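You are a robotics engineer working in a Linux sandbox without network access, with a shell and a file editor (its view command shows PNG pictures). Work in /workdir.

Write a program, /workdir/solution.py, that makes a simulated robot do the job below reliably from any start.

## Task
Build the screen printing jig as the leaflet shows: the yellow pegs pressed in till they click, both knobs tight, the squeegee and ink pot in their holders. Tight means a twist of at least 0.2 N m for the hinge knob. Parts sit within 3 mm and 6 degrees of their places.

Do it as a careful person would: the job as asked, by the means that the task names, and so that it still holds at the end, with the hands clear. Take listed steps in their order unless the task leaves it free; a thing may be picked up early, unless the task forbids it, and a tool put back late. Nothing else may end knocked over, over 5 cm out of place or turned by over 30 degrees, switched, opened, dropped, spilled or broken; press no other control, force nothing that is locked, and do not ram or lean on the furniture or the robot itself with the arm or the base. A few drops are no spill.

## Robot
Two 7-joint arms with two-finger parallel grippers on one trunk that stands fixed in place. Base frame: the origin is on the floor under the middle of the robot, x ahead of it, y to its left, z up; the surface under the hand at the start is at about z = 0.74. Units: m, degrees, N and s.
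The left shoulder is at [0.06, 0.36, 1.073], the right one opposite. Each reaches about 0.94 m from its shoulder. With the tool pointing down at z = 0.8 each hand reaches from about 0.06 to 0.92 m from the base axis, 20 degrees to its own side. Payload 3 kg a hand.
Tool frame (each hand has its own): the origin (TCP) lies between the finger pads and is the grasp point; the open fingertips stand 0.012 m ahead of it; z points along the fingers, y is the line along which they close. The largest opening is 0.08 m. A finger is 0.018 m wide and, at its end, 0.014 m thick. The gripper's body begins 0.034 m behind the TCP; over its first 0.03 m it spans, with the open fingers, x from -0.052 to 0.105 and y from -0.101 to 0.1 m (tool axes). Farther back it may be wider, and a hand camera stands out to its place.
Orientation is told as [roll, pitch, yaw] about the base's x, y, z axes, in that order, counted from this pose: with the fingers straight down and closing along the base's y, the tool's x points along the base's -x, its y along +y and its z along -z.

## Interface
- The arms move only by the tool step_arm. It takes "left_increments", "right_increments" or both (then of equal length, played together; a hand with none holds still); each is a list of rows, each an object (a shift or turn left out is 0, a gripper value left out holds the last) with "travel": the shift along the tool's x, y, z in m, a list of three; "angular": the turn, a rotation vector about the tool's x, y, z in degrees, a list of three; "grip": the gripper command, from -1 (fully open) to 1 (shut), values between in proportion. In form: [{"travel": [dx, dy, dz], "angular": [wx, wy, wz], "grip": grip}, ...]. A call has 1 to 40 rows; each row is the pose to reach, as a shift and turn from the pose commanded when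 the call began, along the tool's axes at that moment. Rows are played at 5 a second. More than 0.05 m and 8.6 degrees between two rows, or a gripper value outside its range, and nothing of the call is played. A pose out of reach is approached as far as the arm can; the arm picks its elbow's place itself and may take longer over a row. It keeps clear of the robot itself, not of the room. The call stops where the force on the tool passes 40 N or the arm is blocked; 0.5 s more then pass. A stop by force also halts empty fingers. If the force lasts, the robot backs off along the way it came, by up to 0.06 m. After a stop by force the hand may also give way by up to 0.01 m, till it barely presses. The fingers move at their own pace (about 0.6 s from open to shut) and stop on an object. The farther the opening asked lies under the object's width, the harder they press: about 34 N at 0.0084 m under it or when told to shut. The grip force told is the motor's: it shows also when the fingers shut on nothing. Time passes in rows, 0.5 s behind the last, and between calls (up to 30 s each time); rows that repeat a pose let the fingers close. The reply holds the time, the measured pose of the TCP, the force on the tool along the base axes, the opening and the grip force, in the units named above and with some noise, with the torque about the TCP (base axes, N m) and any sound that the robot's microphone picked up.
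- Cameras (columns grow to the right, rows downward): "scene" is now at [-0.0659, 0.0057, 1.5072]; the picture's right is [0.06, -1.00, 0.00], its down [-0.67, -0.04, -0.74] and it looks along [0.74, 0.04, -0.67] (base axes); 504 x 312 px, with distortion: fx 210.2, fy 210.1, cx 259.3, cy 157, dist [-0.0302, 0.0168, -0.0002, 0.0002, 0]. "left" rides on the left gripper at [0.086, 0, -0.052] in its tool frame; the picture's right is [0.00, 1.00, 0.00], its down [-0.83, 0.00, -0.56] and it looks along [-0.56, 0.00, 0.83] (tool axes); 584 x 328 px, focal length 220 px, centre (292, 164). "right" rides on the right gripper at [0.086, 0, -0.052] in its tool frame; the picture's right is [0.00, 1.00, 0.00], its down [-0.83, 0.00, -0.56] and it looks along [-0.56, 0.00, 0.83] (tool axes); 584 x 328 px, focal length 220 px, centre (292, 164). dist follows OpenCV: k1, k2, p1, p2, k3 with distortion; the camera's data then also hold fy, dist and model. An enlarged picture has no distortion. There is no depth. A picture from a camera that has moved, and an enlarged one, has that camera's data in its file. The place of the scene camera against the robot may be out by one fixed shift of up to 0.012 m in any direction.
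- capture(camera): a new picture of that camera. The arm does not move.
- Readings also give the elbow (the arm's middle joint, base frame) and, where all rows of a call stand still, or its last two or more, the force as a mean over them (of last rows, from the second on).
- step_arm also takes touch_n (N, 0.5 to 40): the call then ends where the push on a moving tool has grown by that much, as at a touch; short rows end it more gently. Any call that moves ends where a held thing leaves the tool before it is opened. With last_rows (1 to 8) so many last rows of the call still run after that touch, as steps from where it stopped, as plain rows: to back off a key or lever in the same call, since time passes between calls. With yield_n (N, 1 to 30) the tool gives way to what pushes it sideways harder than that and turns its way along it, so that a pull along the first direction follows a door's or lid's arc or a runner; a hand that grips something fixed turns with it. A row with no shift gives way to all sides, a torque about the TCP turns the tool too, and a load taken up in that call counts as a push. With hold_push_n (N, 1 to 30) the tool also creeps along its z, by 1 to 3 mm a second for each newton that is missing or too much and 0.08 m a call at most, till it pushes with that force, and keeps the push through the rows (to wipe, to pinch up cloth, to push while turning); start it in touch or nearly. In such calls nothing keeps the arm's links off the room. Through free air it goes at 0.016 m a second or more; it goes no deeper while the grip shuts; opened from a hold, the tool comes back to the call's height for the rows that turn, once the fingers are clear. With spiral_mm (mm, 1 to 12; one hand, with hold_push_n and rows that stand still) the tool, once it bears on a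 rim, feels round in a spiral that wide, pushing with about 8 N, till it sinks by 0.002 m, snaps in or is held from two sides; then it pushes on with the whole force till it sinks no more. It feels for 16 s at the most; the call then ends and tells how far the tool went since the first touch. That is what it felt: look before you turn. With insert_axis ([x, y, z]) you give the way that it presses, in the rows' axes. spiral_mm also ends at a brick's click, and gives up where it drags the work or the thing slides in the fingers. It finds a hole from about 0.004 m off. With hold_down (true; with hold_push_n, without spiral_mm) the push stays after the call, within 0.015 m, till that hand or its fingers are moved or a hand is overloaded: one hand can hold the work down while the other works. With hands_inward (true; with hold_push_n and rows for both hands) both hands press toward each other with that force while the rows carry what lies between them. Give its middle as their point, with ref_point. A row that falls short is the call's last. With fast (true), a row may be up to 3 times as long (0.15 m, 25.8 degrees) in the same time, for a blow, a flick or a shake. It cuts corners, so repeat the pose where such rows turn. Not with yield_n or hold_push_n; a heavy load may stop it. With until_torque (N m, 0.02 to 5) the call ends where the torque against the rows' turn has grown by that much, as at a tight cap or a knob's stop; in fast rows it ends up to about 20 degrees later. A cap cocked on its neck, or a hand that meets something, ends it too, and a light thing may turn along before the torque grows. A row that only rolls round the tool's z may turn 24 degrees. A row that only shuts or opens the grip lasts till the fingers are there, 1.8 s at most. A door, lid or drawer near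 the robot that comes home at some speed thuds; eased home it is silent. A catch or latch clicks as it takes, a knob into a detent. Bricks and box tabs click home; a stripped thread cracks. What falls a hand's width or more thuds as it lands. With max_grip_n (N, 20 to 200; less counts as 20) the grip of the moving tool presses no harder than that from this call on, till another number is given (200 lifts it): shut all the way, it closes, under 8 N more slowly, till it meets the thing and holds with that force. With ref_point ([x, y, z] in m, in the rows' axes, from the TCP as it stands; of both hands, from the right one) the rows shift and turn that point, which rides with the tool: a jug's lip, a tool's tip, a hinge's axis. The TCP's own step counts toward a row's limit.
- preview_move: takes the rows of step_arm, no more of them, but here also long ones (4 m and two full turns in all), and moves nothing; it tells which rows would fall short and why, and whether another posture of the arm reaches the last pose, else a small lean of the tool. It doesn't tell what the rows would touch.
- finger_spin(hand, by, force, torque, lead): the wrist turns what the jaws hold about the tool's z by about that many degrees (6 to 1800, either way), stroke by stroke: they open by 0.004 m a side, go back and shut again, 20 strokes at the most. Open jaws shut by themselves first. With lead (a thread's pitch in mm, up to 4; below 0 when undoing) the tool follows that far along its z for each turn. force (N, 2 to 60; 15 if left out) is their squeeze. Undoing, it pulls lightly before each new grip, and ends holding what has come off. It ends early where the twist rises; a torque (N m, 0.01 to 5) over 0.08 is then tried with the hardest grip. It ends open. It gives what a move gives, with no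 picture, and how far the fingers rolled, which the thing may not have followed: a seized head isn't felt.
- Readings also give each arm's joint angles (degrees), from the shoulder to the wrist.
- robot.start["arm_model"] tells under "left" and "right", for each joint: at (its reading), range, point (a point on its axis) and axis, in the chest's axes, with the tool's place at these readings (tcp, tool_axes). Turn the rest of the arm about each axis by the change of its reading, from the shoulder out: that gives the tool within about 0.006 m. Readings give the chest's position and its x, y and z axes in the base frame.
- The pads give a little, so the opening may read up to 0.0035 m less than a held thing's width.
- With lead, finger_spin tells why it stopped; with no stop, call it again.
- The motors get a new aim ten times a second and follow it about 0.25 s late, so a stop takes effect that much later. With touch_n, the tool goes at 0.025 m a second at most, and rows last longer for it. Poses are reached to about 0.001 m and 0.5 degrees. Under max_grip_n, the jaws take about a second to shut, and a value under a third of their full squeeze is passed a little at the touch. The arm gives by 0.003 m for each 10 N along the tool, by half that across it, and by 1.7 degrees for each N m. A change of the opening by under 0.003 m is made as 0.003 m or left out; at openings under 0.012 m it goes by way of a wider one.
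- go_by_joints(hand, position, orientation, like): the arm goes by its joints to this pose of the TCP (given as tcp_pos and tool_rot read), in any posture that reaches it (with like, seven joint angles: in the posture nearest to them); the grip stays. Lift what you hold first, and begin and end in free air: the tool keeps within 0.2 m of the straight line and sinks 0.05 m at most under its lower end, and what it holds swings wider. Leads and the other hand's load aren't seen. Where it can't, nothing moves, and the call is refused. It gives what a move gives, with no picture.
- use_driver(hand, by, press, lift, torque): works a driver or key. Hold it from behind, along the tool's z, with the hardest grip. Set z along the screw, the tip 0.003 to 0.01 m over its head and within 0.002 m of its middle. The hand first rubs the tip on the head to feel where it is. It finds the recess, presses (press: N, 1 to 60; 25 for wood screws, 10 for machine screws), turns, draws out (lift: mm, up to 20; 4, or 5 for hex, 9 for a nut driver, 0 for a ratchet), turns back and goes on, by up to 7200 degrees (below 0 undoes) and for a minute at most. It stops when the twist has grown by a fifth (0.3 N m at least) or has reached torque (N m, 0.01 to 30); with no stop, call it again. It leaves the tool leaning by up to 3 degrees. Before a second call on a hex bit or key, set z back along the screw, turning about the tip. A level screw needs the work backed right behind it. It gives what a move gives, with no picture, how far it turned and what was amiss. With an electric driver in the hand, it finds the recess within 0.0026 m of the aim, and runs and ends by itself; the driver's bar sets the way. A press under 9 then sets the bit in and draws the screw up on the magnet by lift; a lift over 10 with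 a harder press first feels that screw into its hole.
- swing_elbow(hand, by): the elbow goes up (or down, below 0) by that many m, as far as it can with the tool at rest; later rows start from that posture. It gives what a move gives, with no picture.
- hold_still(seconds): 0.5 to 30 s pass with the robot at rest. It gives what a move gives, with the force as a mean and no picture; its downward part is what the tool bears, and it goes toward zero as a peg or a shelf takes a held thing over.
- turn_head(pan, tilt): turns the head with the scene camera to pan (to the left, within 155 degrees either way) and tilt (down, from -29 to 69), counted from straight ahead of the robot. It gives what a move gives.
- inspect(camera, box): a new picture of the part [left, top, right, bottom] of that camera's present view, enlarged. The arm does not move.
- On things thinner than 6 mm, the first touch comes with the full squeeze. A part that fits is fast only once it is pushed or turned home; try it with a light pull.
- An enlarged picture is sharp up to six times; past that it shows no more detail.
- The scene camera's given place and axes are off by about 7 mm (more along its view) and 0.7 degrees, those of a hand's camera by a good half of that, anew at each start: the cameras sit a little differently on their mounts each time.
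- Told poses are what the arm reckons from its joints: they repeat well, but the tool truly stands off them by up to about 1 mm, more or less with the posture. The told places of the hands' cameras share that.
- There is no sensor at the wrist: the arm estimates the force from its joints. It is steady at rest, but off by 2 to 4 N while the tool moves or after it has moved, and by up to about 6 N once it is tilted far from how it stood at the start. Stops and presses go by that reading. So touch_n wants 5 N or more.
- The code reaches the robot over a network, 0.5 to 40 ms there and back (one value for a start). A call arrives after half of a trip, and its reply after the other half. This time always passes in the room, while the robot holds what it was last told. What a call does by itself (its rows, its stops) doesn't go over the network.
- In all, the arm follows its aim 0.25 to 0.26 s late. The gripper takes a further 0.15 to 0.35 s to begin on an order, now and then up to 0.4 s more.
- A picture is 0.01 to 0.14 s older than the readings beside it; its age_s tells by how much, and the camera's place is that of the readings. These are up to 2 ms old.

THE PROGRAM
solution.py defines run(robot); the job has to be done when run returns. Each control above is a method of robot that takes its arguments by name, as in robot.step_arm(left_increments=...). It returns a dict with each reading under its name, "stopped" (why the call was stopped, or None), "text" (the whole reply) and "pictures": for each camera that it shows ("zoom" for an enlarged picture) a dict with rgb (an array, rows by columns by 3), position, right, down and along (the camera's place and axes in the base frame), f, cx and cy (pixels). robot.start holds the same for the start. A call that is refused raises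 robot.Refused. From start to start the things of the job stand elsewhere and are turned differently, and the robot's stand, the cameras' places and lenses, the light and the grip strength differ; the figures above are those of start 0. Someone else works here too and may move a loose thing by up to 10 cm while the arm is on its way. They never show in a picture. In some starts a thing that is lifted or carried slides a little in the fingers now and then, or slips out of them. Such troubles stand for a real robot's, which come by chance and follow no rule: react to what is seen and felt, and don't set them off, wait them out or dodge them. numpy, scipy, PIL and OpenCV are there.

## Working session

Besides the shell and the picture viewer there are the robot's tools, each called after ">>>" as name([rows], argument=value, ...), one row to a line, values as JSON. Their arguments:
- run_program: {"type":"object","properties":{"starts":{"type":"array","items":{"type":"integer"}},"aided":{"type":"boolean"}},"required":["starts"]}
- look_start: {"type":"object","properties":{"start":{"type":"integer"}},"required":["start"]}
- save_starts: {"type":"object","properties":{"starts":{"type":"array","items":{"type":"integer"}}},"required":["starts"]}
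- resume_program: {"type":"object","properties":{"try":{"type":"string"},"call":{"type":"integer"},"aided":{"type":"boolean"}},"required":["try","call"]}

Start 0 reads:
time_s: 0.0
left_tcp_pos: [0.4864, 0.2749, 1.0402]
left_tool_rot: [0.1, 0.1, 0.0]
left_ft_force: [0.0, 0.0, 0.0]
left_torque: [0.0, 0.0, 0.0]
left_grip_width: 0.0799
left_finger_force: 0.1
left_joint angles: [4.3, -17.4, 6.8, 142.2, 2.4, 55.2, 9.4]
left_elbow: [0.0431, 0.3519, 1.399]
right_tcp_pos: [0.642, -0.2242, 1.0537]
right_tool_rot: [0.0, 0.0, 0.0]
right_ft_force: [0.0, 0.0, 0.0]
right_torque: [0.0, 0.0, 0.0]
right_grip_width: 0.0799
right_finger_force: 0.0
right_joint angles: [8.7, 9.4, 4.7, 109.1, -0.9, 61.5, 13.7]
right_elbow: [0.1901, -0.3329, 1.371]
chest position: [0.0, 0.0, 1.0729]
chest axes: [[1.0, -0.0004, 0.0], [0.0004, 1.0, 0.0], [0.0, 0.0, 1.0]]
head pan, tilt: [3.3, 42.4]
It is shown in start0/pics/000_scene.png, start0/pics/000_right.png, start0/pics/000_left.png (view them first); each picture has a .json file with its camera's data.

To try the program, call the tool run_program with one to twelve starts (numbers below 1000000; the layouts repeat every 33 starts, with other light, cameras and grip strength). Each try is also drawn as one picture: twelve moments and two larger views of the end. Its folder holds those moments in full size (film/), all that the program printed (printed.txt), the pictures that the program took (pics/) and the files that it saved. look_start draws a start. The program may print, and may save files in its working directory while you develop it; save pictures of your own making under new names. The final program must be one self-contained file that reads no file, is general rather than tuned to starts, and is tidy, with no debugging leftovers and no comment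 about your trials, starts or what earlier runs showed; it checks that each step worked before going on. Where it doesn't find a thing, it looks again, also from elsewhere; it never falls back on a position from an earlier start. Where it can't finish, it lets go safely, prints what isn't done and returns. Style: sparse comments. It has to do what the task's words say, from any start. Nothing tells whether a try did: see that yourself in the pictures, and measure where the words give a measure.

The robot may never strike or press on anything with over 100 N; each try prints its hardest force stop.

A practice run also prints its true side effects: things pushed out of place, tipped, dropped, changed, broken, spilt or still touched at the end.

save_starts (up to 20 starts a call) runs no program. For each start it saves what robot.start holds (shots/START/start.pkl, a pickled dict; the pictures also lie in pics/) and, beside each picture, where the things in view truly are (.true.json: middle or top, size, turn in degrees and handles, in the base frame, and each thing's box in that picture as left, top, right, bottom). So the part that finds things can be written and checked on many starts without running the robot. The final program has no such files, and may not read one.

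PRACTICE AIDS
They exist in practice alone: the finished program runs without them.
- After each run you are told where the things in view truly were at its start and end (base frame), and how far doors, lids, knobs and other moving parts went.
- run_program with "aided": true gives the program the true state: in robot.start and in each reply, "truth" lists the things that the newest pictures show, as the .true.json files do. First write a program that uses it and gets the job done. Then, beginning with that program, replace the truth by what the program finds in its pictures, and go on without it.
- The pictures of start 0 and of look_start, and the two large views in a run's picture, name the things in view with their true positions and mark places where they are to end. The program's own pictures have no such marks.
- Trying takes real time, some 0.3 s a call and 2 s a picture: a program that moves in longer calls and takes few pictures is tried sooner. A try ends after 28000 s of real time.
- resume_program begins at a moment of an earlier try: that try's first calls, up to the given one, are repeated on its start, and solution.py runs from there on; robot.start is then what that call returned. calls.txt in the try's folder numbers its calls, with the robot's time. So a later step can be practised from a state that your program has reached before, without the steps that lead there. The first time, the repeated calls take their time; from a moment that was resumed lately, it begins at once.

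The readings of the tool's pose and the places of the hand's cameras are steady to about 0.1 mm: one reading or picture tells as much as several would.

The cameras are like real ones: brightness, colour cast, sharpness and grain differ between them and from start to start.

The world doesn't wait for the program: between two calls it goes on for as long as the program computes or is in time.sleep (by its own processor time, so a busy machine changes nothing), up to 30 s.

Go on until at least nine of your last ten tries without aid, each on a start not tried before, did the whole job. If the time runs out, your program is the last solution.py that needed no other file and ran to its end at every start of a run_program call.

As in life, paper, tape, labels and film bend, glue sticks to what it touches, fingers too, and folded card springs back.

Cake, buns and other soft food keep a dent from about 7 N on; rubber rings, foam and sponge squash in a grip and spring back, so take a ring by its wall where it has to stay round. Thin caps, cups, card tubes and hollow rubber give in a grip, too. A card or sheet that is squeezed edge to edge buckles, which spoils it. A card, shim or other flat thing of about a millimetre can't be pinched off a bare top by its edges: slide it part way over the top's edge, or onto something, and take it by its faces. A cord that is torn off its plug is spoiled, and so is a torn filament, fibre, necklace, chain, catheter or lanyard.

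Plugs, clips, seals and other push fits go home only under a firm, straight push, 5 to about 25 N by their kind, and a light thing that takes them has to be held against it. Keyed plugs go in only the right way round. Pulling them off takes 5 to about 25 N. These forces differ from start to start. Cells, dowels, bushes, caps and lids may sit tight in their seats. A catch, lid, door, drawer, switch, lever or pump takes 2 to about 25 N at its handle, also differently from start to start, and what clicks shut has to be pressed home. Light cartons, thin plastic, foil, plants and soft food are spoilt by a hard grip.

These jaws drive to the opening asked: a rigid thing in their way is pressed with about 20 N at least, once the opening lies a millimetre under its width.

```bash
cd /workdir; ls -laR . | head -50; cat start0/pics/*.json; nproc; free -g
```

```text
.:
total 16
drwxr-xr-x  4 agent agent 4096 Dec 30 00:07 .
drwxr-xr-x 22 root  root  4096 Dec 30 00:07 ..
drwxr-xr-x  2 agent agent 4096 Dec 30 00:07 pics
drwxr-xr-x  3 agent agent 4096 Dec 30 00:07 start0

./pics:
total 8
drwxr-xr-x 2 agent agent 4096 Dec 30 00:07 .
drwxr-xr-x 4 agent agent 4096 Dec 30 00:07 ..

./start0:
total 12
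drwxr-xr-x 3 agent agent 4096 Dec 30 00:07 .
drwxr-xr-x 4 agent agent 4096 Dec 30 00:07 ..
drwxr-xr-x 2 agent agent 4096 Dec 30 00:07 pics

./start0/pics:
total 824
drwxr-xr-x 2 agent agent   4096 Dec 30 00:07 .
drwxr-xr-x 3 agent agent   4096 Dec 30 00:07 ..
-rw-r--r-- 1 agent agent    191 Jan  1  1970 000_left.json
-rw-r--r-- 1 agent agent 293270 Jan  1  1970 000_left.png
-rw-r--r-- 1 agent agent    197 Jan  1  1970 000_right.json
-rw-r--r-- 1 agent agent 278916 Jan  1  1970 000_right.png
-rw-r--r-- 1 agent agent    277 Jan  1  1970 000_scene.json
-rw-r--r-- 1 agent agent 242100 Jan  1  1970 000_scene.png
{"position": [0.4, 0.274, 1.0923], "right": [0.0011, 1.0, 0.0011], "down": [0.8269, -0.0015, 0.5623], "along": [0.5623, 0.0003, -0.8269], "f": 220.0, "cx": 292.0, "cy": 164.0, "age_s": 0.093}{"position": [0.5553, -0.2242, 1.1057], "right": [0.0013, 1.0, 0.0001], "down": [0.8265, -0.0013, 0.5629], "along": [0.5629, -0.0007, -0.8265], "f": 220.0, "cx": 292.0, "cy": 164.0, "age_s": 0.075}{"position": [-0.0659, 0.0057, 1.5072], "right": [0.0576, -0.9983, 0.0], "down": [-0.673, -0.0388, -0.7387], "along": [0.7374, 0.0426, -0.6741], "f": 210.2, "cx": 259.3, "cy": 157.0, "fy": 210.1, "dist": [-0.0302, 0.0168, -0.0002, 0.0002, 0], "model": "radial", "age_s": 0.078}2
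               total        used        free      shared  buff/cache   available
Mem:               3           0           3           0           0           3
Swap:              0           0           0
```

View /workdir/start0/pics/000_scene.png

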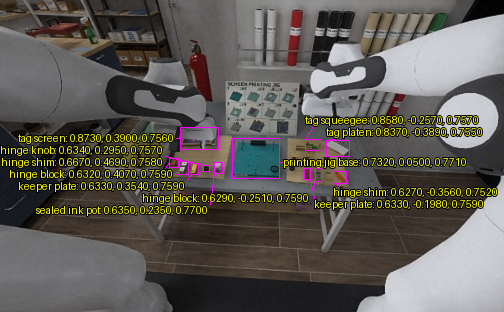

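View /workdir/start0/pics/000_right.png

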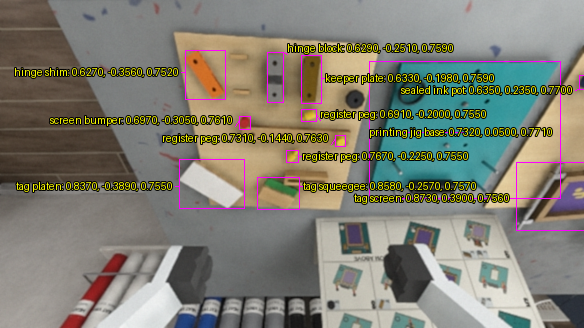

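View /workdir/start0/pics/000_left.png

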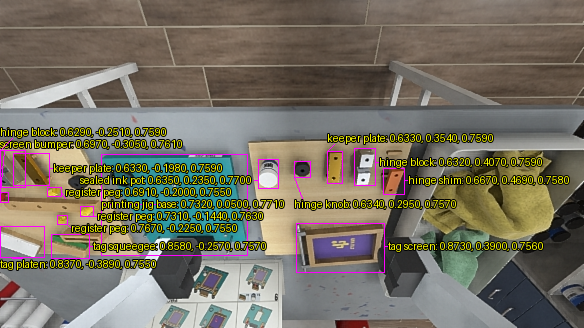

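>>> save_starts(starts=[0,1,2,3,4,5,6,7,8,9,10,11,12,13,14,15,16,17,18,19])

```text
shots/0: start.pkl, pics/000_scene.true.json, pics/000_right.true.json, pics/000_left.true.json
shots/1: start.pkl, pics/000_scene.true.json, pics/000_right.true.json, pics/000_left.true.json
shots/2: start.pkl, pics/000_scene.true.json, pics/000_right.true.json, pics/000_left.true.json
shots/3: start.pkl, pics/000_scene.true.json, pics/000_right.true.json, pics/000_left.true.json
shots/4: start.pkl, pics/000_scene.true.json, pics/000_right.true.json, pics/000_left.true.json
shots/5: start.pkl, pics/000_scene.true.json, pics/000_right.true.json, pics/000_left.true.json
shots/6: start.pkl, pics/000_scene.true.json, pics/000_right.true.json, pics/000_left.true.json
shots/7: start.pkl, pics/000_scene.true.json, pics/000_right.true.json, pics/000_left.true.json
shots/8: start.pkl, pics/000_scene.true.json, pics/000_right.true.json, pics/000_left.true.json
shots/9: start.pkl, pics/000_scene.true.json, pics/000_right.true.json, pics/000_left.true.json
shots/10: start.pkl, pics/000_scene.true.json, pics/000_right.true.json, pics/000_left.true.json
shots/11: start.pkl, pics/000_scene.true.json, pics/000_right.true.json, pics/000_left.true.json
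shots/12: start.pkl, pics/000_scene.true.json, pics/000_right.true.json, pics/000_left.true.json
shots/13: start.pkl, pics/000_scene.true.json, pics/000_right.true.json, pics/000_left.true.json
shots/14: start.pkl, pics/000_scene.true.json, pics/000_right.true.json, pics/000_left.true.json
shots/15: start.pkl, pics/000_scene.true.json, pics/000_right.true.json, pics/000_left.true.json
shots/16: start.pkl, pics/000_scene.true.json, pics/000_right.true.json, pics/000_left.true.json
shots/17: start.pkl, pics/000_scene.true.json, pics/000_right.true.json, pics/000_left.true.json
shots/18: start.pkl, pics/000_scene.true.json, pics/000_right.true.json, pics/000_left.true.json
shots/19: start.pkl, pics/000_scene.true.json, pics/000_right.true.json, pics/000_left.true.json
```

```bash
cd /workdir; ls -R shots/0; cat shots/0/pics/*scene*.true.json; python3 -c "import sys,numpy,scipy,cv2;print(sys.version,numpy.__version__,scipy.__version__,cv2.__version__)"; pip list 2>/dev/null
```

```text
shots/0:
pics
start.pkl

shots/0/pics:
000_left.json
000_left.png
000_left.true.json
000_right.json
000_right.png
000_right.true.json
000_scene.json
000_scene.png
000_scene.true.json
{"time_s": 0.0, "things": [{"name": "printing jig base", "centre": [0.732, 0.05, 0.771], "size": [0.23, 0.24, 0.063], "yaw": -90.0, "tilt": 0, "foot_top_z": [0.74, 0.803], "box": [232, 138, 279, 178]}, {"name": "screen bumper", "centre": [0.697, -0.305, 0.761], "size": [0.016, 0.016, 0.026], "yaw": 44.0, "tilt": 0, "foot_top_z": [0.748, 0.774]}, {"name": "tag platen", "centre": [0.837, -0.389, 0.755], "size": [0.056, 0.114, 0.014], "yaw": -44.0, "tilt": 0, "foot_top_z": [0.748, 0.762], "box": [326, 140, 349, 156]}, {"name": "hinge shim", "centre": [0.667, 0.469, 0.758], "size": [0.022, 0.066, 0.008], "yaw": 94.0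, "tilt": 11, "foot_top_z": [0.748, 0.769], "box": [169, 158, 178, 167]}, {"name": "hinge block", "centre": [0.632, 0.407, 0.759], "size": [0.022, 0.066, 0.022], "yaw": -89.0, "tilt": 0, "foot_top_z": [0.748, 0.77], "box": [179, 161, 188, 174]}, {"name": "keeper plate", "centre": [0.633, 0.354, 0.759], "size": [0.022, 0.066, 0.006], "yaw": -89.0, "tilt": 0, "foot_top_z": [0.756, 0.762], "box": [191, 163, 198, 174]}, {"name": "hinge shim", "centre": [0.627, -0.356, 0.752], "size": [0.022, 0.066, 0.008], "yaw": 115.0, "tilt": 0, "foot_top_z": [0.748, 0.756], "box": [333, 171, 346, 183]}, {"name": "hinge block", "centre": [0.629, -0.251, 0.759], "size": [0.022, 0.066, 0.022], "yaw": -94.0, "tilt": 0, "foot_top_z": [0.748, 0.77], "box": [315, 168, 321, 181]}, {"name": "keeper plate", "centre": [0.633, -0.198, 0.759], "size": [0.022, 0.066, 0.006], "yaw": -94.0, "tilt": 0, "foot_top_z": [0.756, 0.762], "box": [304, 168, 310, 179]}, {"name": "tag screen", "centre": [0.873, 0.39, 0.756], "size": [0.19, 0.197, 0.016], "yaw": -173.0, "tilt": 0, "foot_top_z": [0.748, 0.764], "box": [180, 127, 218, 149]}, {"name": "tag squeegee", "centre": [0.858, -0.257, 0.757], "size": [0.072, 0.018, 0.055], "yaw": 60.0, "tilt": 90, "foot_top_z": [0.748, 0.766], "box": [305, 139, 321, 150]}, {"name": "sealed ink pot", "centre": [0.635, 0.235, 0.77], "size": [0.033, 0.033, 0.044], "yaw": -89.0, "tilt": 0, "foot_top_z": [0.748, 0.792], "box": [214, 162, 222, 173]}, {"name": "register peg", "centre": [0.731, -0.144, 0.763], "size": [0.014, 0.014, 0.024], "yaw": -94.0, "tilt": 0, "foot_top_z": [0.751, 0.775]}, {"name": "register peg", "centre": [0.691, -0.2, 0.755], "size": [0.014, 0.014, 0.024], "yaw": -155.0, "tilt": 90, "foot_top_z": [0.747, 0.763]}, {"name": "register peg", "centre": [0.767, -0.225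, 0.755], "size": [0.014, 0.014, 0.024], "yaw": 49.0, "tilt": 90, "foot_top_z": [0.747, 0.763]}, {"name": "hinge knob", "centre": [0.634, 0.295, 0.757], "size": [0.027, 0.027, 0.019], "yaw": -89.0, "tilt": 0, "foot_top_z": [0.748, 0.767], "box": [203, 165, 209, 171]}]}3.13.15 (main, Aug  5 2026, 12:25:43) [GCC 15.3.0] 2.3.5 1.16.1 4.12.0
```

```bash
cd /workdir; cat > /tmp/a.py <<'E'
import pickle,json,glob
s=pickle.load(open('shots/0/start.pkl','rb'))
for k,v in s.items():
    if k=='pictures':
        for c,p in v.items(): print(c,{a:(b if a!='rgb' else b.shape) for a,b in p.items()})
    else: print(k,':',v)
for i in range(20):
    T={}
    for f in glob.glob(f'shots/{i}/pics/*.true.json'):
        for t in json.load(open(f))['things']:
            t.pop('box',None)
            T[(t['name'],tuple(t['centre']))]=t
    print('---',i)
    if i<6:
      for k in sorted(T): print(T[k])
E
python3 /tmp/a.py
```

```text
stopped : None
text : time_s: 0.0
left_tcp_pos: [0.4864, 0.2749, 1.0402]
left_tool_rot: [0.1, 0.1, 0.0]
left_ft_force: [0.0, 0.0, 0.0]
left_torque: [0.0, 0.0, 0.0]
left_grip_width: 0.0799
left_finger_force: 0.1
left_joint angles: [4.3, -17.4, 6.8, 142.2, 2.4, 55.2, 9.4]
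left_elbow: [0.0431, 0.3519, 1.399]
right_tcp_pos: [0.642, -0.2242, 1.0537]
right_tool_rot: [0.0, 0.0, 0.0]
right_ft_force: [0.0, 0.0, 0.0]
right_torque: [0.0, 0.0, 0.0]
right_grip_width: 0.0799
right_finger_force: 0.0
right_joint angles: [8.7, 9.4, 4.7, 109.1, -0.9, 61.5, 13.7]
right_elbow: [0.1901, -0.3329, 1.371]
chest position: [0.0, 0.0, 1.0729]
chest axes: [[1.0, -0.0004, 0.0], [0.0004, 1.0, 0.0], [0.0, 0.0, 1.0]]
head pan, tilt: [3.3, 42.4]
time_s : 0.0
left_tcp_pos : [0.4864, 0.2749, 1.0402]
left_tool_rot : [0.1, 0.1, 0.0]
left_ft_force : [0.0, 0.0, 0.0]
left_torque : [0.0, 0.0, 0.0]
left_grip_width : 0.0799
left_finger_force : 0.1
left_joint angles : [4.3, -17.4, 6.8, 142.2, 2.4, 55.2, 9.4]
left_elbow : [0.0431, 0.3519, 1.399]
right_tcp_pos : [0.642, -0.2242, 1.0537]
right_tool_rot : [0.0, 0.0, 0.0]
right_ft_force : [0.0, 0.0, 0.0]
right_torque : [0.0, 0.0, 0.0]
right_grip_width : 0.0799
right_finger_force : 0.0
right_joint angles : [8.7, 9.4, 4.7, 109.1, -0.9, 61.5, 13.7]
right_elbow : [0.1901, -0.3329, 1.371]
chest position : [0.0, 0.0, 1.0729]
chest axes : [[1.0, -0.0004, 0.0], [0.0004, 1.0, 0.0], [0.0, 0.0, 1.0]]
head pan, tilt : [3.3, 42.4]
scene {'position': array([-0.0659,  0.0057,  1.5072]), 'right': array([ 0.0576, -0.9983,  0.    ]), 'down': array([-0.673 , -0.0388, -0.7387]), 'along': array([ 0.7374,  0.0426, -0.6741]), 'f': 210.2, 'cx': 259.3, 'cy': 157.0, 'fy': 210.1, 'dist': array([-0.0302,  0.0168, -0.0002,  0.0002,  0.    ]), 'model': 'radial', 'age_s': 0.078, 'rgb': (312, 504, 3)}
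right {'position': array([ 0.5553, -0.2242,  1.1057]), 'right': array([1.3e-03, 1.0e+00, 1.0e-04]), 'down': array([ 0.8265, -0.0013,  0.5629]), 'along': array([ 5.629e-01, -7.000e-04, -8.265e-01]), 'f': 220.0, 'cx': 292.0, 'cy': 164.0, 'age_s': 0.075, 'rgb': (328, 584, 3)}
left {'position': array([0.4   , 0.274 , 1.0923]), 'right': array([0.0011, 1.    , 0.0011]), 'down': array([ 0.8269, -0.0015,  0.5623]), 'along': array([ 5.623e-01,  3.000e-04, -8.269e-01]), 'f': 220.0, 'cx': 292.0, 'cy': 164.0, 'age_s': 0.093, 'rgb': (328, 584, 3)}
arm_model : {'left': {'at': [4.31, -17.44, 6.78, 142.22, 2.42, 55.2, 9.39], 'range': [[-164.0, 164.0], [-99.0, 99.0], [-164.0, 164.0], [6.0, 174.0], [-164.0, 164.0], [-33.0, 179.0], [-209.0, 119.0]], 'point': [[0.06, 0.36, 0.0], [0.06, 0.36, 0.0], [-0.0345, 0.3671, 0.3015], [0.0427, 0.3515, 0.326], [0.3995, 0.2891, 0.1742], [0.3995, 0.2891, 0.1742], [0.4863, 0.2748, 0.0671]], 'axis': [[0.0, 0.0, -1.0], [0.0751, 0.9972, 0.0], [0.2989, -0.0225, -0.954], [0.1868, 0.9818, 0.0354], [-0.8096, 0.1335, 0.5716], [0.1632, 0.9866, 0.0007], [0.0009, -0.0009, 1.0]], 'slides': [False, False, False, False, False, False, False], 'tcp': [0.4862, 0.2749, -0.0329], 'tool_axes': [[-1.0, 0.0001, 0.0009], [0.0001, 1.0, 0.0009], [-0.0009, 0.0009, -1.0]]}, 'right': {'at': [8.74, 9.42, 4.66, 109.08, -0.86, 61.55, 13.75], 'range': [[-164.0, 164.0], [-99.0, 99.0], [-164.0, 164.0], [6.0, 174.0], [-164.0, 164.0], [-33.0, 179.0], [-209.0, 119.0]], 'point': [[0.06, -0.36, 0.0], [0.06, -0.36, 0.0], [0.1111, -0.3521, 0.3117], [0.1903, -0.3332, 0.2983], [0.5567, -0.2449, 0.1878], [0.5567, -0.2449, 0.1878], [0.6421, -0.224, 0.0808]], 'axis': [[0.0, 0.0, 1.0], [-0.1519, 0.9884, 0.0], [0.1618, 0.0249, 0.9865], [-0.2306, 0.973, 0.0133], [0.854, 0.2089, -0.4766], [-0.2375, 0.9714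, 0.0001], [-0.0002, 0.0, -1.0]], 'slides': [False, False, False, False, False, False, False], 'tcp': [0.6421, -0.224, -0.0192], 'tool_axes': [[-1.0, 0.0001, 0.0002], [0.0001, 1.0, 0.0], [-0.0002, 0.0, -1.0]]}}
--- 0
{'name': 'hinge block', 'centre': [0.629, -0.251, 0.759], 'size': [0.022, 0.066, 0.022], 'yaw': -94.0, 'tilt': 0, 'foot_top_z': [0.748, 0.77]}
{'name': 'hinge block', 'centre': [0.632, 0.407, 0.759], 'size': [0.022, 0.066, 0.022], 'yaw': -89.0, 'tilt': 0, 'foot_top_z': [0.748, 0.77]}
{'name': 'hinge knob', 'centre': [0.634, 0.295, 0.757], 'size': [0.027, 0.027, 0.019], 'yaw': -89.0, 'tilt': 0, 'foot_top_z': [0.748, 0.767]}
{'name': 'hinge shim', 'centre': [0.627, -0.356, 0.752], 'size': [0.022, 0.066, 0.008], 'yaw': 115.0, 'tilt': 0, 'foot_top_z': [0.748, 0.756]}
{'name': 'hinge shim', 'centre': [0.667, 0.469, 0.758], 'size': [0.022, 0.066, 0.008], 'yaw': 94.0, 'tilt': 11, 'foot_top_z': [0.748, 0.769]}
{'name': 'keeper plate', 'centre': [0.633, -0.198, 0.759], 'size': [0.022, 0.066, 0.006], 'yaw': -94.0, 'tilt': 0, 'foot_top_z': [0.756, 0.762]}
{'name': 'keeper plate', 'centre': [0.633, 0.354, 0.759], 'size': [0.022, 0.066, 0.006], 'yaw': -89.0, 'tilt': 0, 'foot_top_z': [0.756, 0.762]}
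{'name': 'printing jig base', 'centre': [0.732, 0.05, 0.771], 'size': [0.23, 0.24, 0.063], 'yaw': -90.0, 'tilt': 0, 'foot_top_z': [0.74, 0.803]}
{'name': 'register peg', 'centre': [0.691, -0.2, 0.755], 'size': [0.014, 0.014, 0.024], 'yaw': -155.0, 'tilt': 90, 'foot_top_z': [0.747, 0.763]}
{'name': 'register peg', 'centre': [0.731, -0.144, 0.763], 'size': [0.014, 0.014, 0.024], 'yaw': -94.0, 'tilt': 0, 'foot_top_z': [0.751, 0.775]}
{'name': 'register peg', 'centre': [0.767, -0.225, 0.755], 'size': [0.014, 0.014, 0.024], 'yaw': 49.0, 'tilt': 90, 'foot_top_z': [0.747, 0.763]}
{'name': 'screen bumper', 'centre': [0.697, -0.305, 0.761], 'size': [0.016, 0.016, 0.026], 'yaw': 44.0, 'tilt': 0, 'foot_top_z': [0.748, 0.774]}
{'name': 'sealed ink pot', 'centre': [0.635, 0.235, 0.77], 'size': [0.033, 0.033, 0.044], 'yaw': -89.0, 'tilt': 0, 'foot_top_z': [0.748, 0.792]}
{'name': 'tag platen', 'centre': [0.837, -0.389, 0.755], 'size': [0.056, 0.114, 0.014], 'yaw': -44.0, 'tilt': 0, 'foot_top_z': [0.748, 0.762]}
{'name': 'tag screen', 'centre': [0.873, 0.39, 0.756], 'size': [0.19, 0.197, 0.016], 'yaw': -173.0, 'tilt': 0, 'foot_top_z': [0.748, 0.764]}
{'name': 'tag squeegee', 'centre': [0.858, -0.257, 0.757], 'size': [0.072, 0.018, 0.055], 'yaw': 60.0, 'tilt': 90, 'foot_top_z': [0.748, 0.766]}
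--- 1
{'name': 'hinge block', 'centre': [0.638, -0.316, 0.759], 'size': [0.022, 0.066, 0.022], 'yaw': -171.0, 'tilt': 0, 'foot_top_z': [0.748, 0.77]}
{'name': 'hinge block', 'centre': [0.65, 0.334, 0.759], 'size': [0.022, 0.066, 0.022], 'yaw': -151.0, 'tilt': 0, 'foot_top_z': [0.748, 0.77]}
{'name': 'hinge knob', 'centre': [0.734, 0.107, 0.757], 'size': [0.027, 0.027, 0.019], 'yaw': -175.0, 'tilt': 0, 'foot_top_z': [0.748, 0.767]}
{'name': 'hinge shim', 'centre': [0.627, -0.401, 0.76], 'size': [0.022, 0.066, 0.008], 'yaw': -90.0, 'tilt': 0, 'foot_top_z': [0.756, 0.764]}
{'name': 'hinge shim', 'centre': [0.727, 0.37, 0.752], 'size': [0.022, 0.066, 0.008], 'yaw': 122.0, 'tilt': 0, 'foot_top_z': [0.748, 0.756]}
{'name': 'keeper plate', 'centre': [0.64, 0.214, 0.756], 'size': [0.022, 0.066, 0.006], 'yaw': -131.0, 'tilt': 8, 'foot_top_z': [0.748, 0.763]}
{'name': 'keeper plate', 'centre': [0.653, -0.479, 0.751], 'size': [0.022, 0.066, 0.006], 'yaw': 98.0, 'tilt': 0, 'foot_top_z': [0.748, 0.754]}
{'name': 'printing jig base', 'centre': [0.732, -0.05, 0.771], 'size': [0.23, 0.24, 0.063], 'yaw': -90.0, 'tilt': 0, 'foot_top_z': [0.74, 0.803]}
{'name': 'register peg', 'centre': [0.66, -0.256, 0.755], 'size': [0.014, 0.014, 0.024], 'yaw': 90.0, 'tilt': 90, 'foot_top_z': [0.747, 0.763]}
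{'name': 'register peg', 'centre': [0.722, -0.235, 0.763], 'size': [0.014, 0.014, 0.024], 'yaw': -90.0, 'tilt': 0, 'foot_top_z': [0.751, 0.775]}
{'name': 'register peg', 'centre': [0.759, -0.382, 0.755], 'size': [0.014, 0.014, 0.024], 'yaw': -23.0, 'tilt': 90, 'foot_top_z': [0.747, 0.763]}
{'name': 'screen bumper', 'centre': [0.733, -0.422, 0.761], 'size': [0.016, 0.016, 0.026], 'yaw': 57.0, 'tilt': 0, 'foot_top_z': [0.748, 0.774]}
{'name': 'sealed ink pot', 'centre': [0.648, 0.124, 0.77], 'size': [0.033, 0.033, 0.044], 'yaw': -89.0, 'tilt': 0, 'foot_top_z': [0.748, 0.792]}
{'name': 'tag platen', 'centre': [0.86, -0.403, 0.755], 'size': [0.056, 0.114, 0.014], 'yaw': 10.0, 'tilt': 0, 'foot_top_z': [0.748, 0.762]}
{'name': 'tag screen', 'centre': [0.82, 0.237, 0.756], 'size': [0.19, 0.197, 0.016], 'yaw': -89.0, 'tilt': 0, 'foot_top_z': [0.748, 0.764]}
{'name': 'tag squeegee', 'centre': [0.806, -0.203, 0.759], 'size': [0.072, 0.018, 0.055], 'yaw': -151.0, 'tilt': 76, 'foot_top_z': [0.743, 0.774]}
--- 2
{'name': 'hinge block', 'centre': [0.624, -0.425, 0.759], 'size': [0.022, 0.066, 0.022], 'yaw': -158.0, 'tilt': 0, 'foot_top_z': [0.748, 0.77]}
{'name': 'hinge block', 'centre': [0.661, 0.163, 0.759], 'size': [0.022, 0.066, 0.022], 'yaw': -174.0, 'tilt': 0, 'foot_top_z': [0.748, 0.77]}
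{'name': 'hinge knob', 'centre': [0.703, 0.159, 0.757], 'size': [0.027, 0.027, 0.019], 'yaw': 4.0, 'tilt': 0, 'foot_top_z': [0.748, 0.767]}
{'name': 'hinge shim', 'centre': [0.627, -0.351, 0.76], 'size': [0.022, 0.066, 0.008], 'yaw': -90.0, 'tilt': 0, 'foot_top_z': [0.756, 0.764]}
{'name': 'hinge shim', 'centre': [0.662, 0.422, 0.759], 'size': [0.022, 0.066, 0.008], 'yaw': -86.0, 'tilt': 12, 'foot_top_z': [0.748, 0.769]}
{'name': 'keeper plate', 'centre': [0.627, -0.245, 0.759], 'size': [0.022, 0.066, 0.006], 'yaw': -90.0, 'tilt': 0, 'foot_top_z': [0.756, 0.762]}
{'name': 'keeper plate', 'centre': [0.637, 0.297, 0.751], 'size': [0.022, 0.066, 0.006], 'yaw': 0.0, 'tilt': 0, 'foot_top_z': [0.748, 0.754]}
{'name': 'printing jig base', 'centre': [0.732, 0.0, 0.771], 'size': [0.23, 0.24, 0.063], 'yaw': -90.0, 'tilt': 0, 'foot_top_z': [0.74, 0.803]}
{'name': 'register peg', 'centre': [0.667, -0.315, 0.755], 'size': [0.014, 0.014, 0.024], 'yaw': -54.0, 'tilt': 90, 'foot_top_z': [0.748, 0.762]}
{'name': 'register peg', 'centre': [0.722, -0.285, 0.763], 'size': [0.014, 0.014, 0.024], 'yaw': -90.0, 'tilt': 0, 'foot_top_z': [0.751, 0.775]}
{'name': 'register peg', 'centre': [0.722, -0.185, 0.763], 'size': [0.014, 0.014, 0.024], 'yaw': -90.0, 'tilt': 0, 'foot_top_z': [0.751, 0.775]}
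{'name': 'screen bumper', 'centre': [0.732, -0.371, 0.761], 'size': [0.016, 0.016, 0.026], 'yaw': 93.0, 'tilt': 0, 'foot_top_z': [0.748, 0.774]}
{'name': 'sealed ink pot', 'centre': [0.742, 0.43, 0.77], 'size': [0.033, 0.033, 0.044], 'yaw': 72.0, 'tilt': 0, 'foot_top_z': [0.748, 0.792]}
{'name': 'tag platen', 'centre': [0.795, -0.434, 0.755], 'size': [0.056, 0.114, 0.014], 'yaw': 100.0, 'tilt': 0, 'foot_top_z': [0.748, 0.762]}
{'name': 'tag screen', 'centre': [0.801, 0.295, 0.756], 'size': [0.19, 0.197, 0.016], 'yaw': -90.0, 'tilt': 0, 'foot_top_z': [0.748, 0.764]}
{'name': 'tag squeegee', 'centre': [0.797, -0.173, 0.775], 'size': [0.072, 0.018, 0.055], 'yaw': -170.0, 'tilt': 0, 'foot_top_z': [0.748, 0.803]}
--- 3
{'name': 'hinge block', 'centre': [0.632, 0.249, 0.759], 'size': [0.022, 0.066, 0.022], 'yaw': -91.0, 'tilt': 0, 'foot_top_z': [0.748, 0.77]}
{'name': 'hinge block', 'centre': [0.638, -0.387, 0.759], 'size': [0.022, 0.066, 0.022], 'yaw': -72.0, 'tilt': 0, 'foot_top_z': [0.748, 0.77]}
{'name': 'hinge knob', 'centre': [0.631, 0.137, 0.757], 'size': [0.027, 0.027, 0.019], 'yaw': -91.0, 'tilt': 0, 'foot_top_z': [0.748, 0.767]}
{'name': 'hinge shim', 'centre': [0.627, -0.451, 0.76], 'size': [0.022, 0.066, 0.008], 'yaw': -90.0, 'tilt': 0, 'foot_top_z': [0.756, 0.764]}
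{'name': 'hinge shim', 'centre': [0.629, 0.329, 0.754], 'size': [0.022, 0.066, 0.008], 'yaw': -116.0, 'tilt': 25, 'foot_top_z': [0.741, 0.767]}
{'name': 'keeper plate', 'centre': [0.631, 0.196, 0.759], 'size': [0.022, 0.066, 0.006], 'yaw': -91.0, 'tilt': 0, 'foot_top_z': [0.756, 0.762]}
{'name': 'keeper plate', 'centre': [0.682, -0.27, 0.751], 'size': [0.022, 0.066, 0.006], 'yaw': -22.0, 'tilt': 0, 'foot_top_z': [0.748, 0.754]}
{'name': 'printing jig base', 'centre': [0.732, -0.1, 0.771], 'size': [0.23, 0.24, 0.063], 'yaw': -90.0, 'tilt': 0, 'foot_top_z': [0.74, 0.803]}
{'name': 'register peg', 'centre': [0.689, -0.481, 0.755], 'size': [0.014, 0.014, 0.024], 'yaw': -115.0, 'tilt': 90, 'foot_top_z': [0.747, 0.763]}
{'name': 'register peg', 'centre': [0.695, -0.407, 0.755], 'size': [0.014, 0.014, 0.024], 'yaw': -169.0, 'tilt': 90, 'foot_top_z': [0.745, 0.765]}
{'name': 'register peg', 'centre': [0.76, -0.266, 0.755], 'size': [0.014, 0.014, 0.024], 'yaw': 24.0, 'tilt': 90, 'foot_top_z': [0.747, 0.763]}
{'name': 'screen bumper', 'centre': [0.753, -0.421, 0.761], 'size': [0.016, 0.016, 0.026], 'yaw': -37.0, 'tilt': 0, 'foot_top_z': [0.748, 0.774]}
{'name': 'sealed ink pot', 'centre': [0.645, 0.07, 0.77], 'size': [0.033, 0.033, 0.044], 'yaw': -173.0, 'tilt': 0, 'foot_top_z': [0.748, 0.792]}
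{'name': 'tag platen', 'centre': [0.816, -0.527, 0.755], 'size': [0.056, 0.114, 0.014], 'yaw': -122.0, 'tilt': 0, 'foot_top_z': [0.748, 0.762]}
{'name': 'tag screen', 'centre': [0.805, 0.185, 0.756], 'size': [0.19, 0.197, 0.016], 'yaw': -91.0, 'tilt': 0, 'foot_top_z': [0.748, 0.764]}
{'name': 'tag squeegee', 'centre': [0.869, -0.39, 0.757], 'size': [0.072, 0.018, 0.055], 'yaw': -65.0, 'tilt': 90, 'foot_top_z': [0.748, 0.766]}
--- 4
{'name': 'hinge block', 'centre': [0.677, -0.448, 0.759], 'size': [0.022, 0.066, 0.022], 'yaw': -90.0, 'tilt': 0, 'foot_top_z': [0.748, 0.77]}
{'name': 'hinge block', 'centre': [0.728, 0.236, 0.759], 'size': [0.022, 0.066, 0.022], 'yaw': 178.0, 'tilt': 0, 'foot_top_z': [0.748, 0.77]}
{'name': 'hinge knob', 'centre': [0.73, 0.092, 0.757], 'size': [0.027, 0.027, 0.019], 'yaw': -21.0, 'tilt': 0, 'foot_top_z': [0.748, 0.767]}
{'name': 'hinge shim', 'centre': [0.689, -0.593, 0.751], 'size': [0.022, 0.066, 0.008], 'yaw': 14.0, 'tilt': 13, 'foot_top_z': [0.74, 0.763]}
{'name': 'hinge shim', 'centre': [0.821, 0.274, 0.752], 'size': [0.022, 0.066, 0.008], 'yaw': 99.0, 'tilt': 0, 'foot_top_z': [0.748, 0.756]}
{'name': 'keeper plate', 'centre': [0.677, -0.395, 0.759], 'size': [0.022, 0.066, 0.006], 'yaw': -90.0, 'tilt': 0, 'foot_top_z': [0.756, 0.762]}
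{'name': 'keeper plate', 'centre': [0.695, 0.175, 0.751], 'size': [0.022, 0.066, 0.006], 'yaw': -91.0, 'tilt': 0, 'foot_top_z': [0.748, 0.754]}
{'name': 'printing jig base', 'centre': [0.782, -0.15, 0.771], 'size': [0.23, 0.24, 0.063], 'yaw': -90.0, 'tilt': 0, 'foot_top_z': [0.74, 0.803]}
{'name': 'register peg', 'centre': [0.735, -0.388, 0.755], 'size': [0.014, 0.014, 0.024], 'yaw': 54.0, 'tilt': 90, 'foot_top_z': [0.748, 0.762]}
{'name': 'register peg', 'centre': [0.772, -0.335, 0.763], 'size': [0.014, 0.014, 0.024], 'yaw': -90.0, 'tilt': 0, 'foot_top_z': [0.751, 0.775]}
{'name': 'register peg', 'centre': [0.813, -0.4, 0.755], 'size': [0.014, 0.014, 0.024], 'yaw': 178.0, 'tilt': 90, 'foot_top_z': [0.748, 0.762]}
{'name': 'screen bumper', 'centre': [0.793, -0.435, 0.761], 'size': [0.016, 0.016, 0.026], 'yaw': 71.0, 'tilt': 0, 'foot_top_z': [0.748, 0.774]}
{'name': 'sealed ink pot', 'centre': [0.695, 0.026, 0.77], 'size': [0.033, 0.033, 0.044], 'yaw': -88.0, 'tilt': 0, 'foot_top_z': [0.748, 0.792]}
{'name': 'tag platen', 'centre': [0.895, -0.58, 0.755], 'size': [0.056, 0.114, 0.014], 'yaw': 124.0, 'tilt': 0, 'foot_top_z': [0.748, 0.762]}
{'name': 'tag screen', 'centre': [0.865, 0.14, 0.756], 'size': [0.19, 0.197, 0.016], 'yaw': -88.0, 'tilt': 0, 'foot_top_z': [0.748, 0.764]}
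{'name': 'tag squeegee', 'centre': [0.885, -0.47, 0.757], 'size': [0.072, 0.018, 0.055], 'yaw': 56.0, 'tilt': 90, 'foot_top_z': [0.748, 0.766]}
--- 5
{'name': 'hinge block', 'centre': [0.619, -0.342, 0.759], 'size': [0.022, 0.066, 0.022], 'yaw': -92.0, 'tilt': 0, 'foot_top_z': [0.748, 0.77]}
{'name': 'hinge block', 'centre': [0.625, 0.311, 0.759], 'size': [0.022, 0.066, 0.022], 'yaw': -91.0, 'tilt': 0, 'foot_top_z': [0.748, 0.77]}
{'name': 'hinge knob', 'centre': [0.755, 0.386, 0.757], 'size': [0.027, 0.027, 0.019], 'yaw': -8.0, 'tilt': 0, 'foot_top_z': [0.748, 0.767]}
{'name': 'hinge shim', 'centre': [0.624, -0.473, 0.752], 'size': [0.022, 0.066, 0.008], 'yaw': -45.0, 'tilt': 0, 'foot_top_z': [0.748, 0.756]}
{'name': 'hinge shim', 'centre': [0.626, 0.364, 0.76], 'size': [0.022, 0.066, 0.008], 'yaw': -91.0, 'tilt': 0, 'foot_top_z': [0.756, 0.764]}
{'name': 'keeper plate', 'centre': [0.621, -0.289, 0.759], 'size': [0.022, 0.066, 0.006], 'yaw': -92.0, 'tilt': 0, 'foot_top_z': [0.756, 0.762]}
{'name': 'keeper plate', 'centre': [0.667, 0.247, 0.751], 'size': [0.022, 0.066, 0.006], 'yaw': -2.0, 'tilt': 0, 'foot_top_z': [0.748, 0.754]}
{'name': 'printing jig base', 'centre': [0.732, -0.05, 0.771], 'size': [0.23, 0.24, 0.063], 'yaw': -90.0, 'tilt': 0, 'foot_top_z': [0.74, 0.803]}
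{'name': 'register peg', 'centre': [0.678, -0.306, 0.755], 'size': [0.014, 0.014, 0.024], 'yaw': 40.0, 'tilt': 90, 'foot_top_z': [0.747, 0.763]}
{'name': 'register peg', 'centre': [0.697, -0.237, 0.755], 'size': [0.014, 0.014, 0.024], 'yaw': -21.0, 'tilt': 90, 'foot_top_z': [0.747, 0.763]}
{'name': 'register peg', 'centre': [0.714, -0.333, 0.763], 'size': [0.014, 0.014, 0.024], 'yaw': -92.0, 'tilt': 0, 'foot_top_z': [0.751, 0.775]}
{'name': 'screen bumper', 'centre': [0.723, -0.421, 0.756], 'size': [0.016, 0.016, 0.026], 'yaw': -2.0, 'tilt': 90, 'foot_top_z': [0.745, 0.767]}
{'name': 'sealed ink pot', 'centre': [0.624, 0.115, 0.77], 'size': [0.033, 0.033, 0.044], 'yaw': -100.0, 'tilt': 0, 'foot_top_z': [0.748, 0.792]}
{'name': 'tag platen', 'centre': [0.819, -0.493, 0.755], 'size': [0.056, 0.114, 0.014], 'yaw': -119.0, 'tilt': 9, 'foot_top_z': [0.74, 0.769]}
{'name': 'tag screen', 'centre': [0.797, 0.246, 0.756], 'size': [0.19, 0.197, 0.016], 'yaw': -91.0, 'tilt': 0, 'foot_top_z': [0.748, 0.764]}
{'name': 'tag squeegee', 'centre': [0.755, -0.337, 0.761], 'size': [0.072, 0.018, 0.055], 'yaw': 76.0, 'tilt': 73, 'foot_top_z': [0.742, 0.78]}
--- 6
--- 7
--- 8
--- 9
--- 10
--- 11
--- 12
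--- 13
--- 14
--- 15
--- 16
--- 17
--- 18
--- 19
```

```bash
cd /workdir; cat > solution.py <<'E'
import numpy as np
def run(robot):
    r=robot.inspect(camera="scene",box=[220,75,305,140])
    print(r['text'])
    r=robot.inspect(camera="scene",box=[160,110,370,200])
    r=robot.inspect(camera="right",box=[310,210,530,328])
    print(r['text'])
    r=robot.inspect(camera="right",box=[360,50,580,215])
    r=robot.inspect(camera="right",box=[170,30,380,215])
    r=robot.inspect(camera="left",box=[240,130,430,280])
E
```

```text
(no output)
```

>>> run_program(starts=[0])

```text
start 0: the program ran to its end; ended at 0 s after 6 calls; force stops 0; side effects: none; picture: runs/002_start0/film.png
truly, at the start (base frame, m): printing jig base middle [0.732, 0.05, 0.771], turned -90.0 degrees; screen bumper middle [0.697, -0.305, 0.761], turned 44.0 degrees; tag platen middle [0.837, -0.389, 0.755], turned -44.0 degrees; hinge shim middle [0.667, 0.469, 0.758], turned 94.0 degrees; hinge block middle [0.632, 0.407, 0.759], turned -89.0 degrees; keeper plate middle [0.633, 0.354, 0.759], turned -89.0 degrees; hinge shim middle [0.627, -0.356, 0.752], turned 115.0 degrees; hinge block middle [0.629, -0.251, 0.759], turned -94.0 degrees; keeper plate middle [0.633, -0.198, 0.759], turned -94.0 degrees; tag screen middle [0.873, 0.39, 0.756], turned -173.0 degrees; tag squeegee middle [0.858, -0.257, 0.757], turned 60.0 degrees; sealed ink pot middle [0.635, 0.235, 0.77], turned -89.0 degrees; register peg middle [0.731, -0.144, 0.763], turned -94.0 degrees; register peg middle [0.691, -0.2, 0.755], turned -155.0 degrees; register peg middle [0.767, -0.225, 0.755], turned 49.0 degrees; hinge knob middle [0.634, 0.295, 0.757], turned -89.0 degrees
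truly, at the end (base frame, m): printing jig base middle [0.732, 0.05, 0.771], turned -90.0 degrees; screen bumper middle [0.697, -0.305, 0.761], turned 44.0 degrees; tag platen middle [0.837, -0.389, 0.755], turned -44.0 degrees; hinge shim middle [0.667, 0.469, 0.758], turned 94.0 degrees; hinge block middle [0.632, 0.407, 0.759], turned -89.0 degrees; keeper plate middle [0.633, 0.354, 0.759], turned -89.0 degrees; hinge shim middle [0.627, -0.356, 0.752], turned 115.0 degrees; hinge block middle [0.629, -0.251, 0.759], turned -94.0 degrees; keeper plate middle [0.633, -0.198, 0.759], turned -94.0 degrees; tag screen middle [0.873, 0.39, 0.756], turned -173.0 degrees; tag squeegee middle [0.858, -0.257, 0.757], turned 60.0 degrees; sealed ink pot middle [0.635, 0.235, 0.77], turned -89.0 degrees; register peg middle [0.731, -0.144, 0.763], turned -94.0 degrees; register peg middle [0.691, -0.2, 0.755], turned -155.0 degrees; register peg middle [0.767, -0.225, 0.755], turned 49.0 degrees; hinge knob middle [0.634, 0.295, 0.757], turned -89.0 degrees
4.78 times; it has an f, cx and cy of its own
2.65 times; it has an f, cx and cy of its own
```

```bash
cd /workdir; ls -R runs/002_start0; cat runs/002_start0/calls.txt; cat runs/002_start0/printed.txt; python3 -c "
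from PIL import Image;import glob
for f in sorted(glob.glob('runs/002_start0/pics/*.png')): print(f,Image.open(f).size)"
```

```text
runs/002_start0:
calls.txt
film
film.png
pics
printed.txt
solution.py

runs/002_start0/film:
00_0s.png
01_0s.png
02_0s.png
03_0s.png
04_0s.png
05_0s.png
06_0s.png
07_0s.png
08_0s.png
09_0s.png
10_0s.png
11_0s.png

runs/002_start0/pics:
000_left.json
000_left.png
000_right.json
000_right.png
000_scene.json
000_scene.png
001_zoom.json
001_zoom.png
002_zoom.json
002_zoom.png
003_zoom.json
003_zoom.png
004_zoom.json
004_zoom.png
005_zoom.json
005_zoom.png
006_zoom.json
006_zoom.png
1 0.0 s inspect
2 0.1 s inspect
3 0.1 s inspect
4 0.2 s inspect
5 0.2 s inspect
6 0.2 s inspect
4.78 times; it has an f, cx and cy of its own
2.65 times; it has an f, cx and cy of its own
runs/002_start0/pics/000_left.png (584, 328)
runs/002_start0/pics/000_right.png (584, 328)
runs/002_start0/pics/000_scene.png (504, 312)
runs/002_start0/pics/001_zoom.png (504, 313)
runs/002_start0/pics/002_zoom.png (504, 313)
runs/002_start0/pics/003_zoom.png (584, 328)
runs/002_start0/pics/004_zoom.png (584, 328)
runs/002_start0/pics/005_zoom.png (584, 328)
runs/002_start0/pics/006_zoom.png (584, 328)
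```

View /workdir/runs/002_start0/film.png

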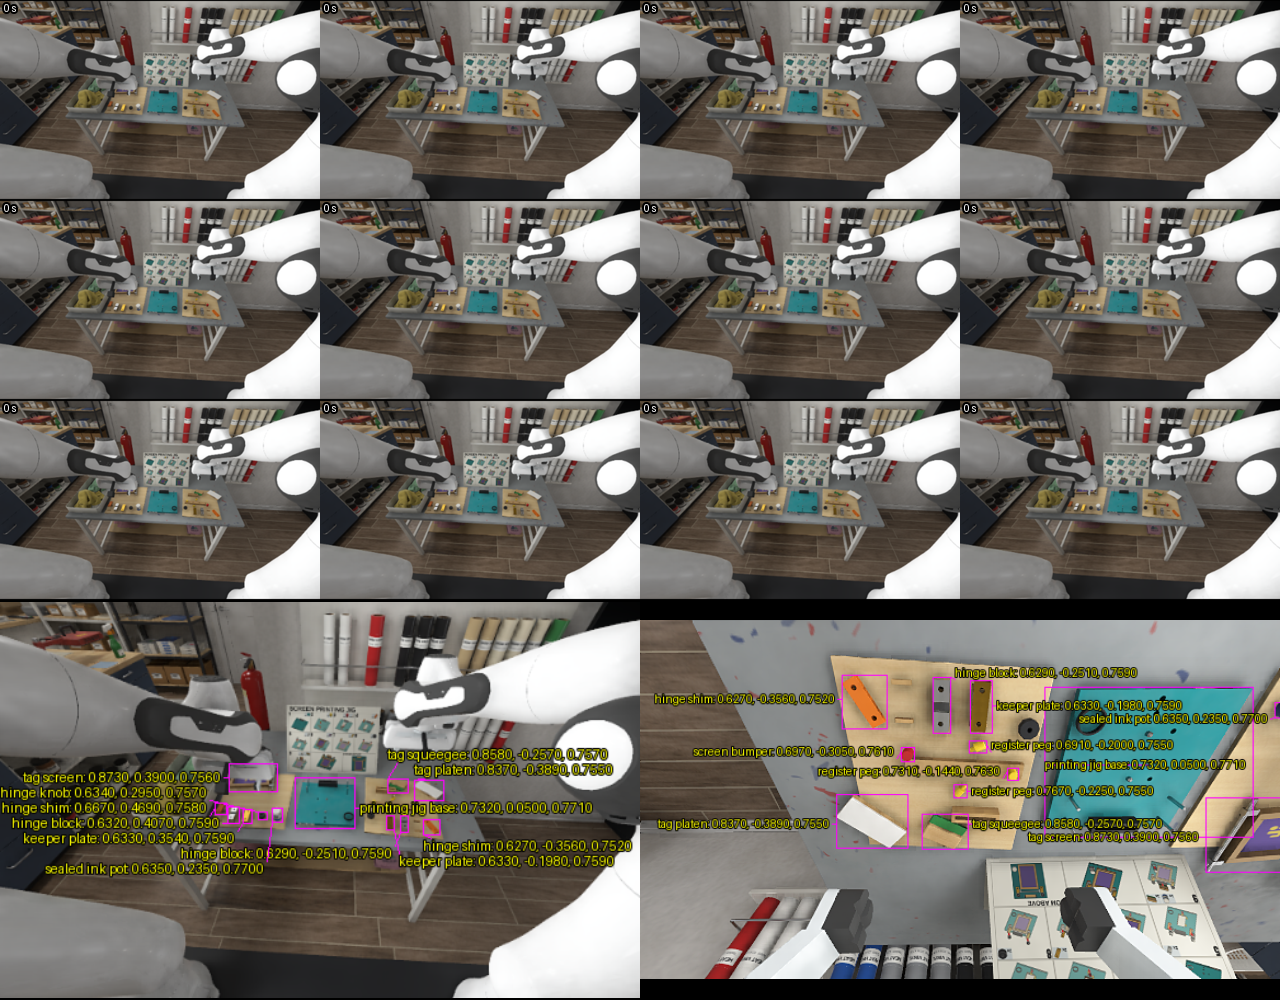

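View /workdir/runs/002_start0/pics/001_zoom.png

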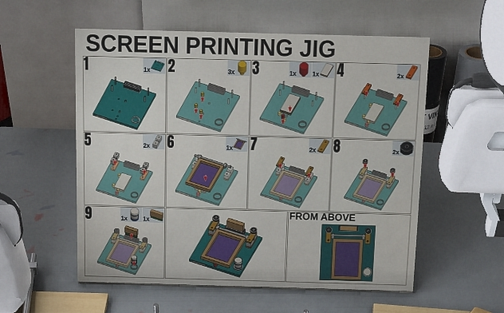

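View /workdir/runs/002_start0/pics/004_zoom.png

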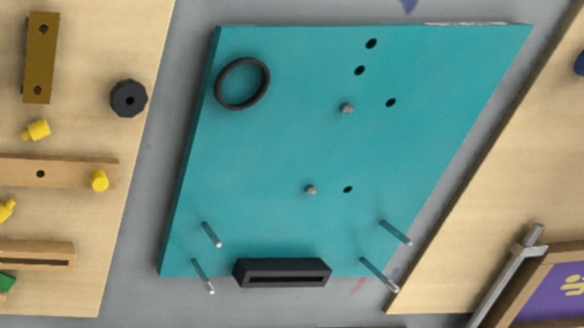

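View /workdir/runs/002_start0/pics/005_zoom.png

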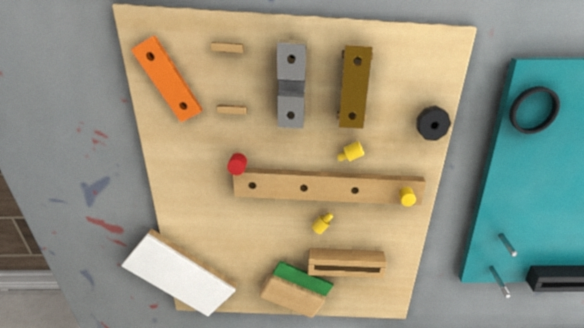

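View /workdir/runs/002_start0/pics/006_zoom.png

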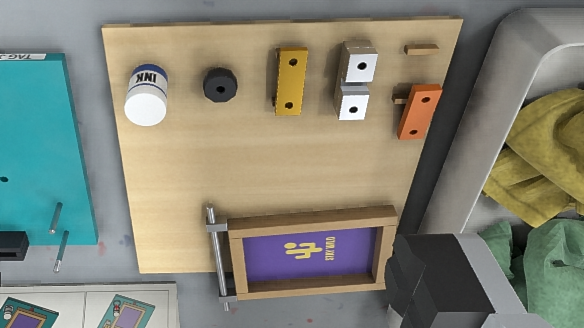

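```bash
cd /workdir; mkdir -p dev; cat > dev/mini.py <<'E'
import numpy as np, os, pickle
from scipy.spatial.transform import Rotation as Rot
R0=np.diag([-1.,1,-1])
def rpy(r,p,y): return Rot.from_euler('xyz',[r,p,y],degrees=True).as_matrix()@R0
class Arm:
    def __init__(s,robot,side):
        s.robot=robot; s.side=side; s.last=robot.start
        s.p=np.array(robot.start[side+'_tcp_pos']); s.R=rpy(*robot.start[side+'_tool_rot'])
    def rows(s,p,R,step=0.04,ang=8,grip=None):
        d=s.R.T@(np.array(p)-s.p); w=Rot.from_matrix(s.R.T@R).as_rotvec(degrees=True)
        n=max(1,int(np.ceil(max(np.linalg.norm(d)/step,np.linalg.norm(w)/ang))))
        rows=[dict(travel=list(d*i/n),angular=list(w*i/n)) for i in range(1,n+1)]
        if grip is not None:
            for r in rows: r['grip']=grip
        return rows
    def go(s,p,R=None,grip=None,step=0.04,**kw):
        R=s.R if R is None else R
        r=s.robot.step_arm(**{s.side+'_increments':s.rows(p,R,step=step,grip=grip)},**kw)
        s.p=np.array(p,float); s.R=R; s.last=r
        if r['stopped']:
            print('STOP',r['stopped'])
            s.p=np.array(r[s.side+'_tcp_pos']); s.R=rpy(*r[s.side+'_tool_rot'])
        return r
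E
cat dev/mini.py - > solution.py <<'E'
def run(robot):
    print(os.getcwd(), os.listdir('.'))
    a=Arm(robot,'right')
    r=a.go([0.78,0.05,0.93],rpy(0,-35,0))
    print(r['text']); print(r.keys(), r['pictures'].keys())
    r=robot.capture(camera='right')
    print(r['text']); print(r.keys())
    for y in (40,110,180):
        for x in (140,240,340):
            robot.inspect(camera='right',box=[x,y,x+130,y+73])
E
```

```text
(no output)
```

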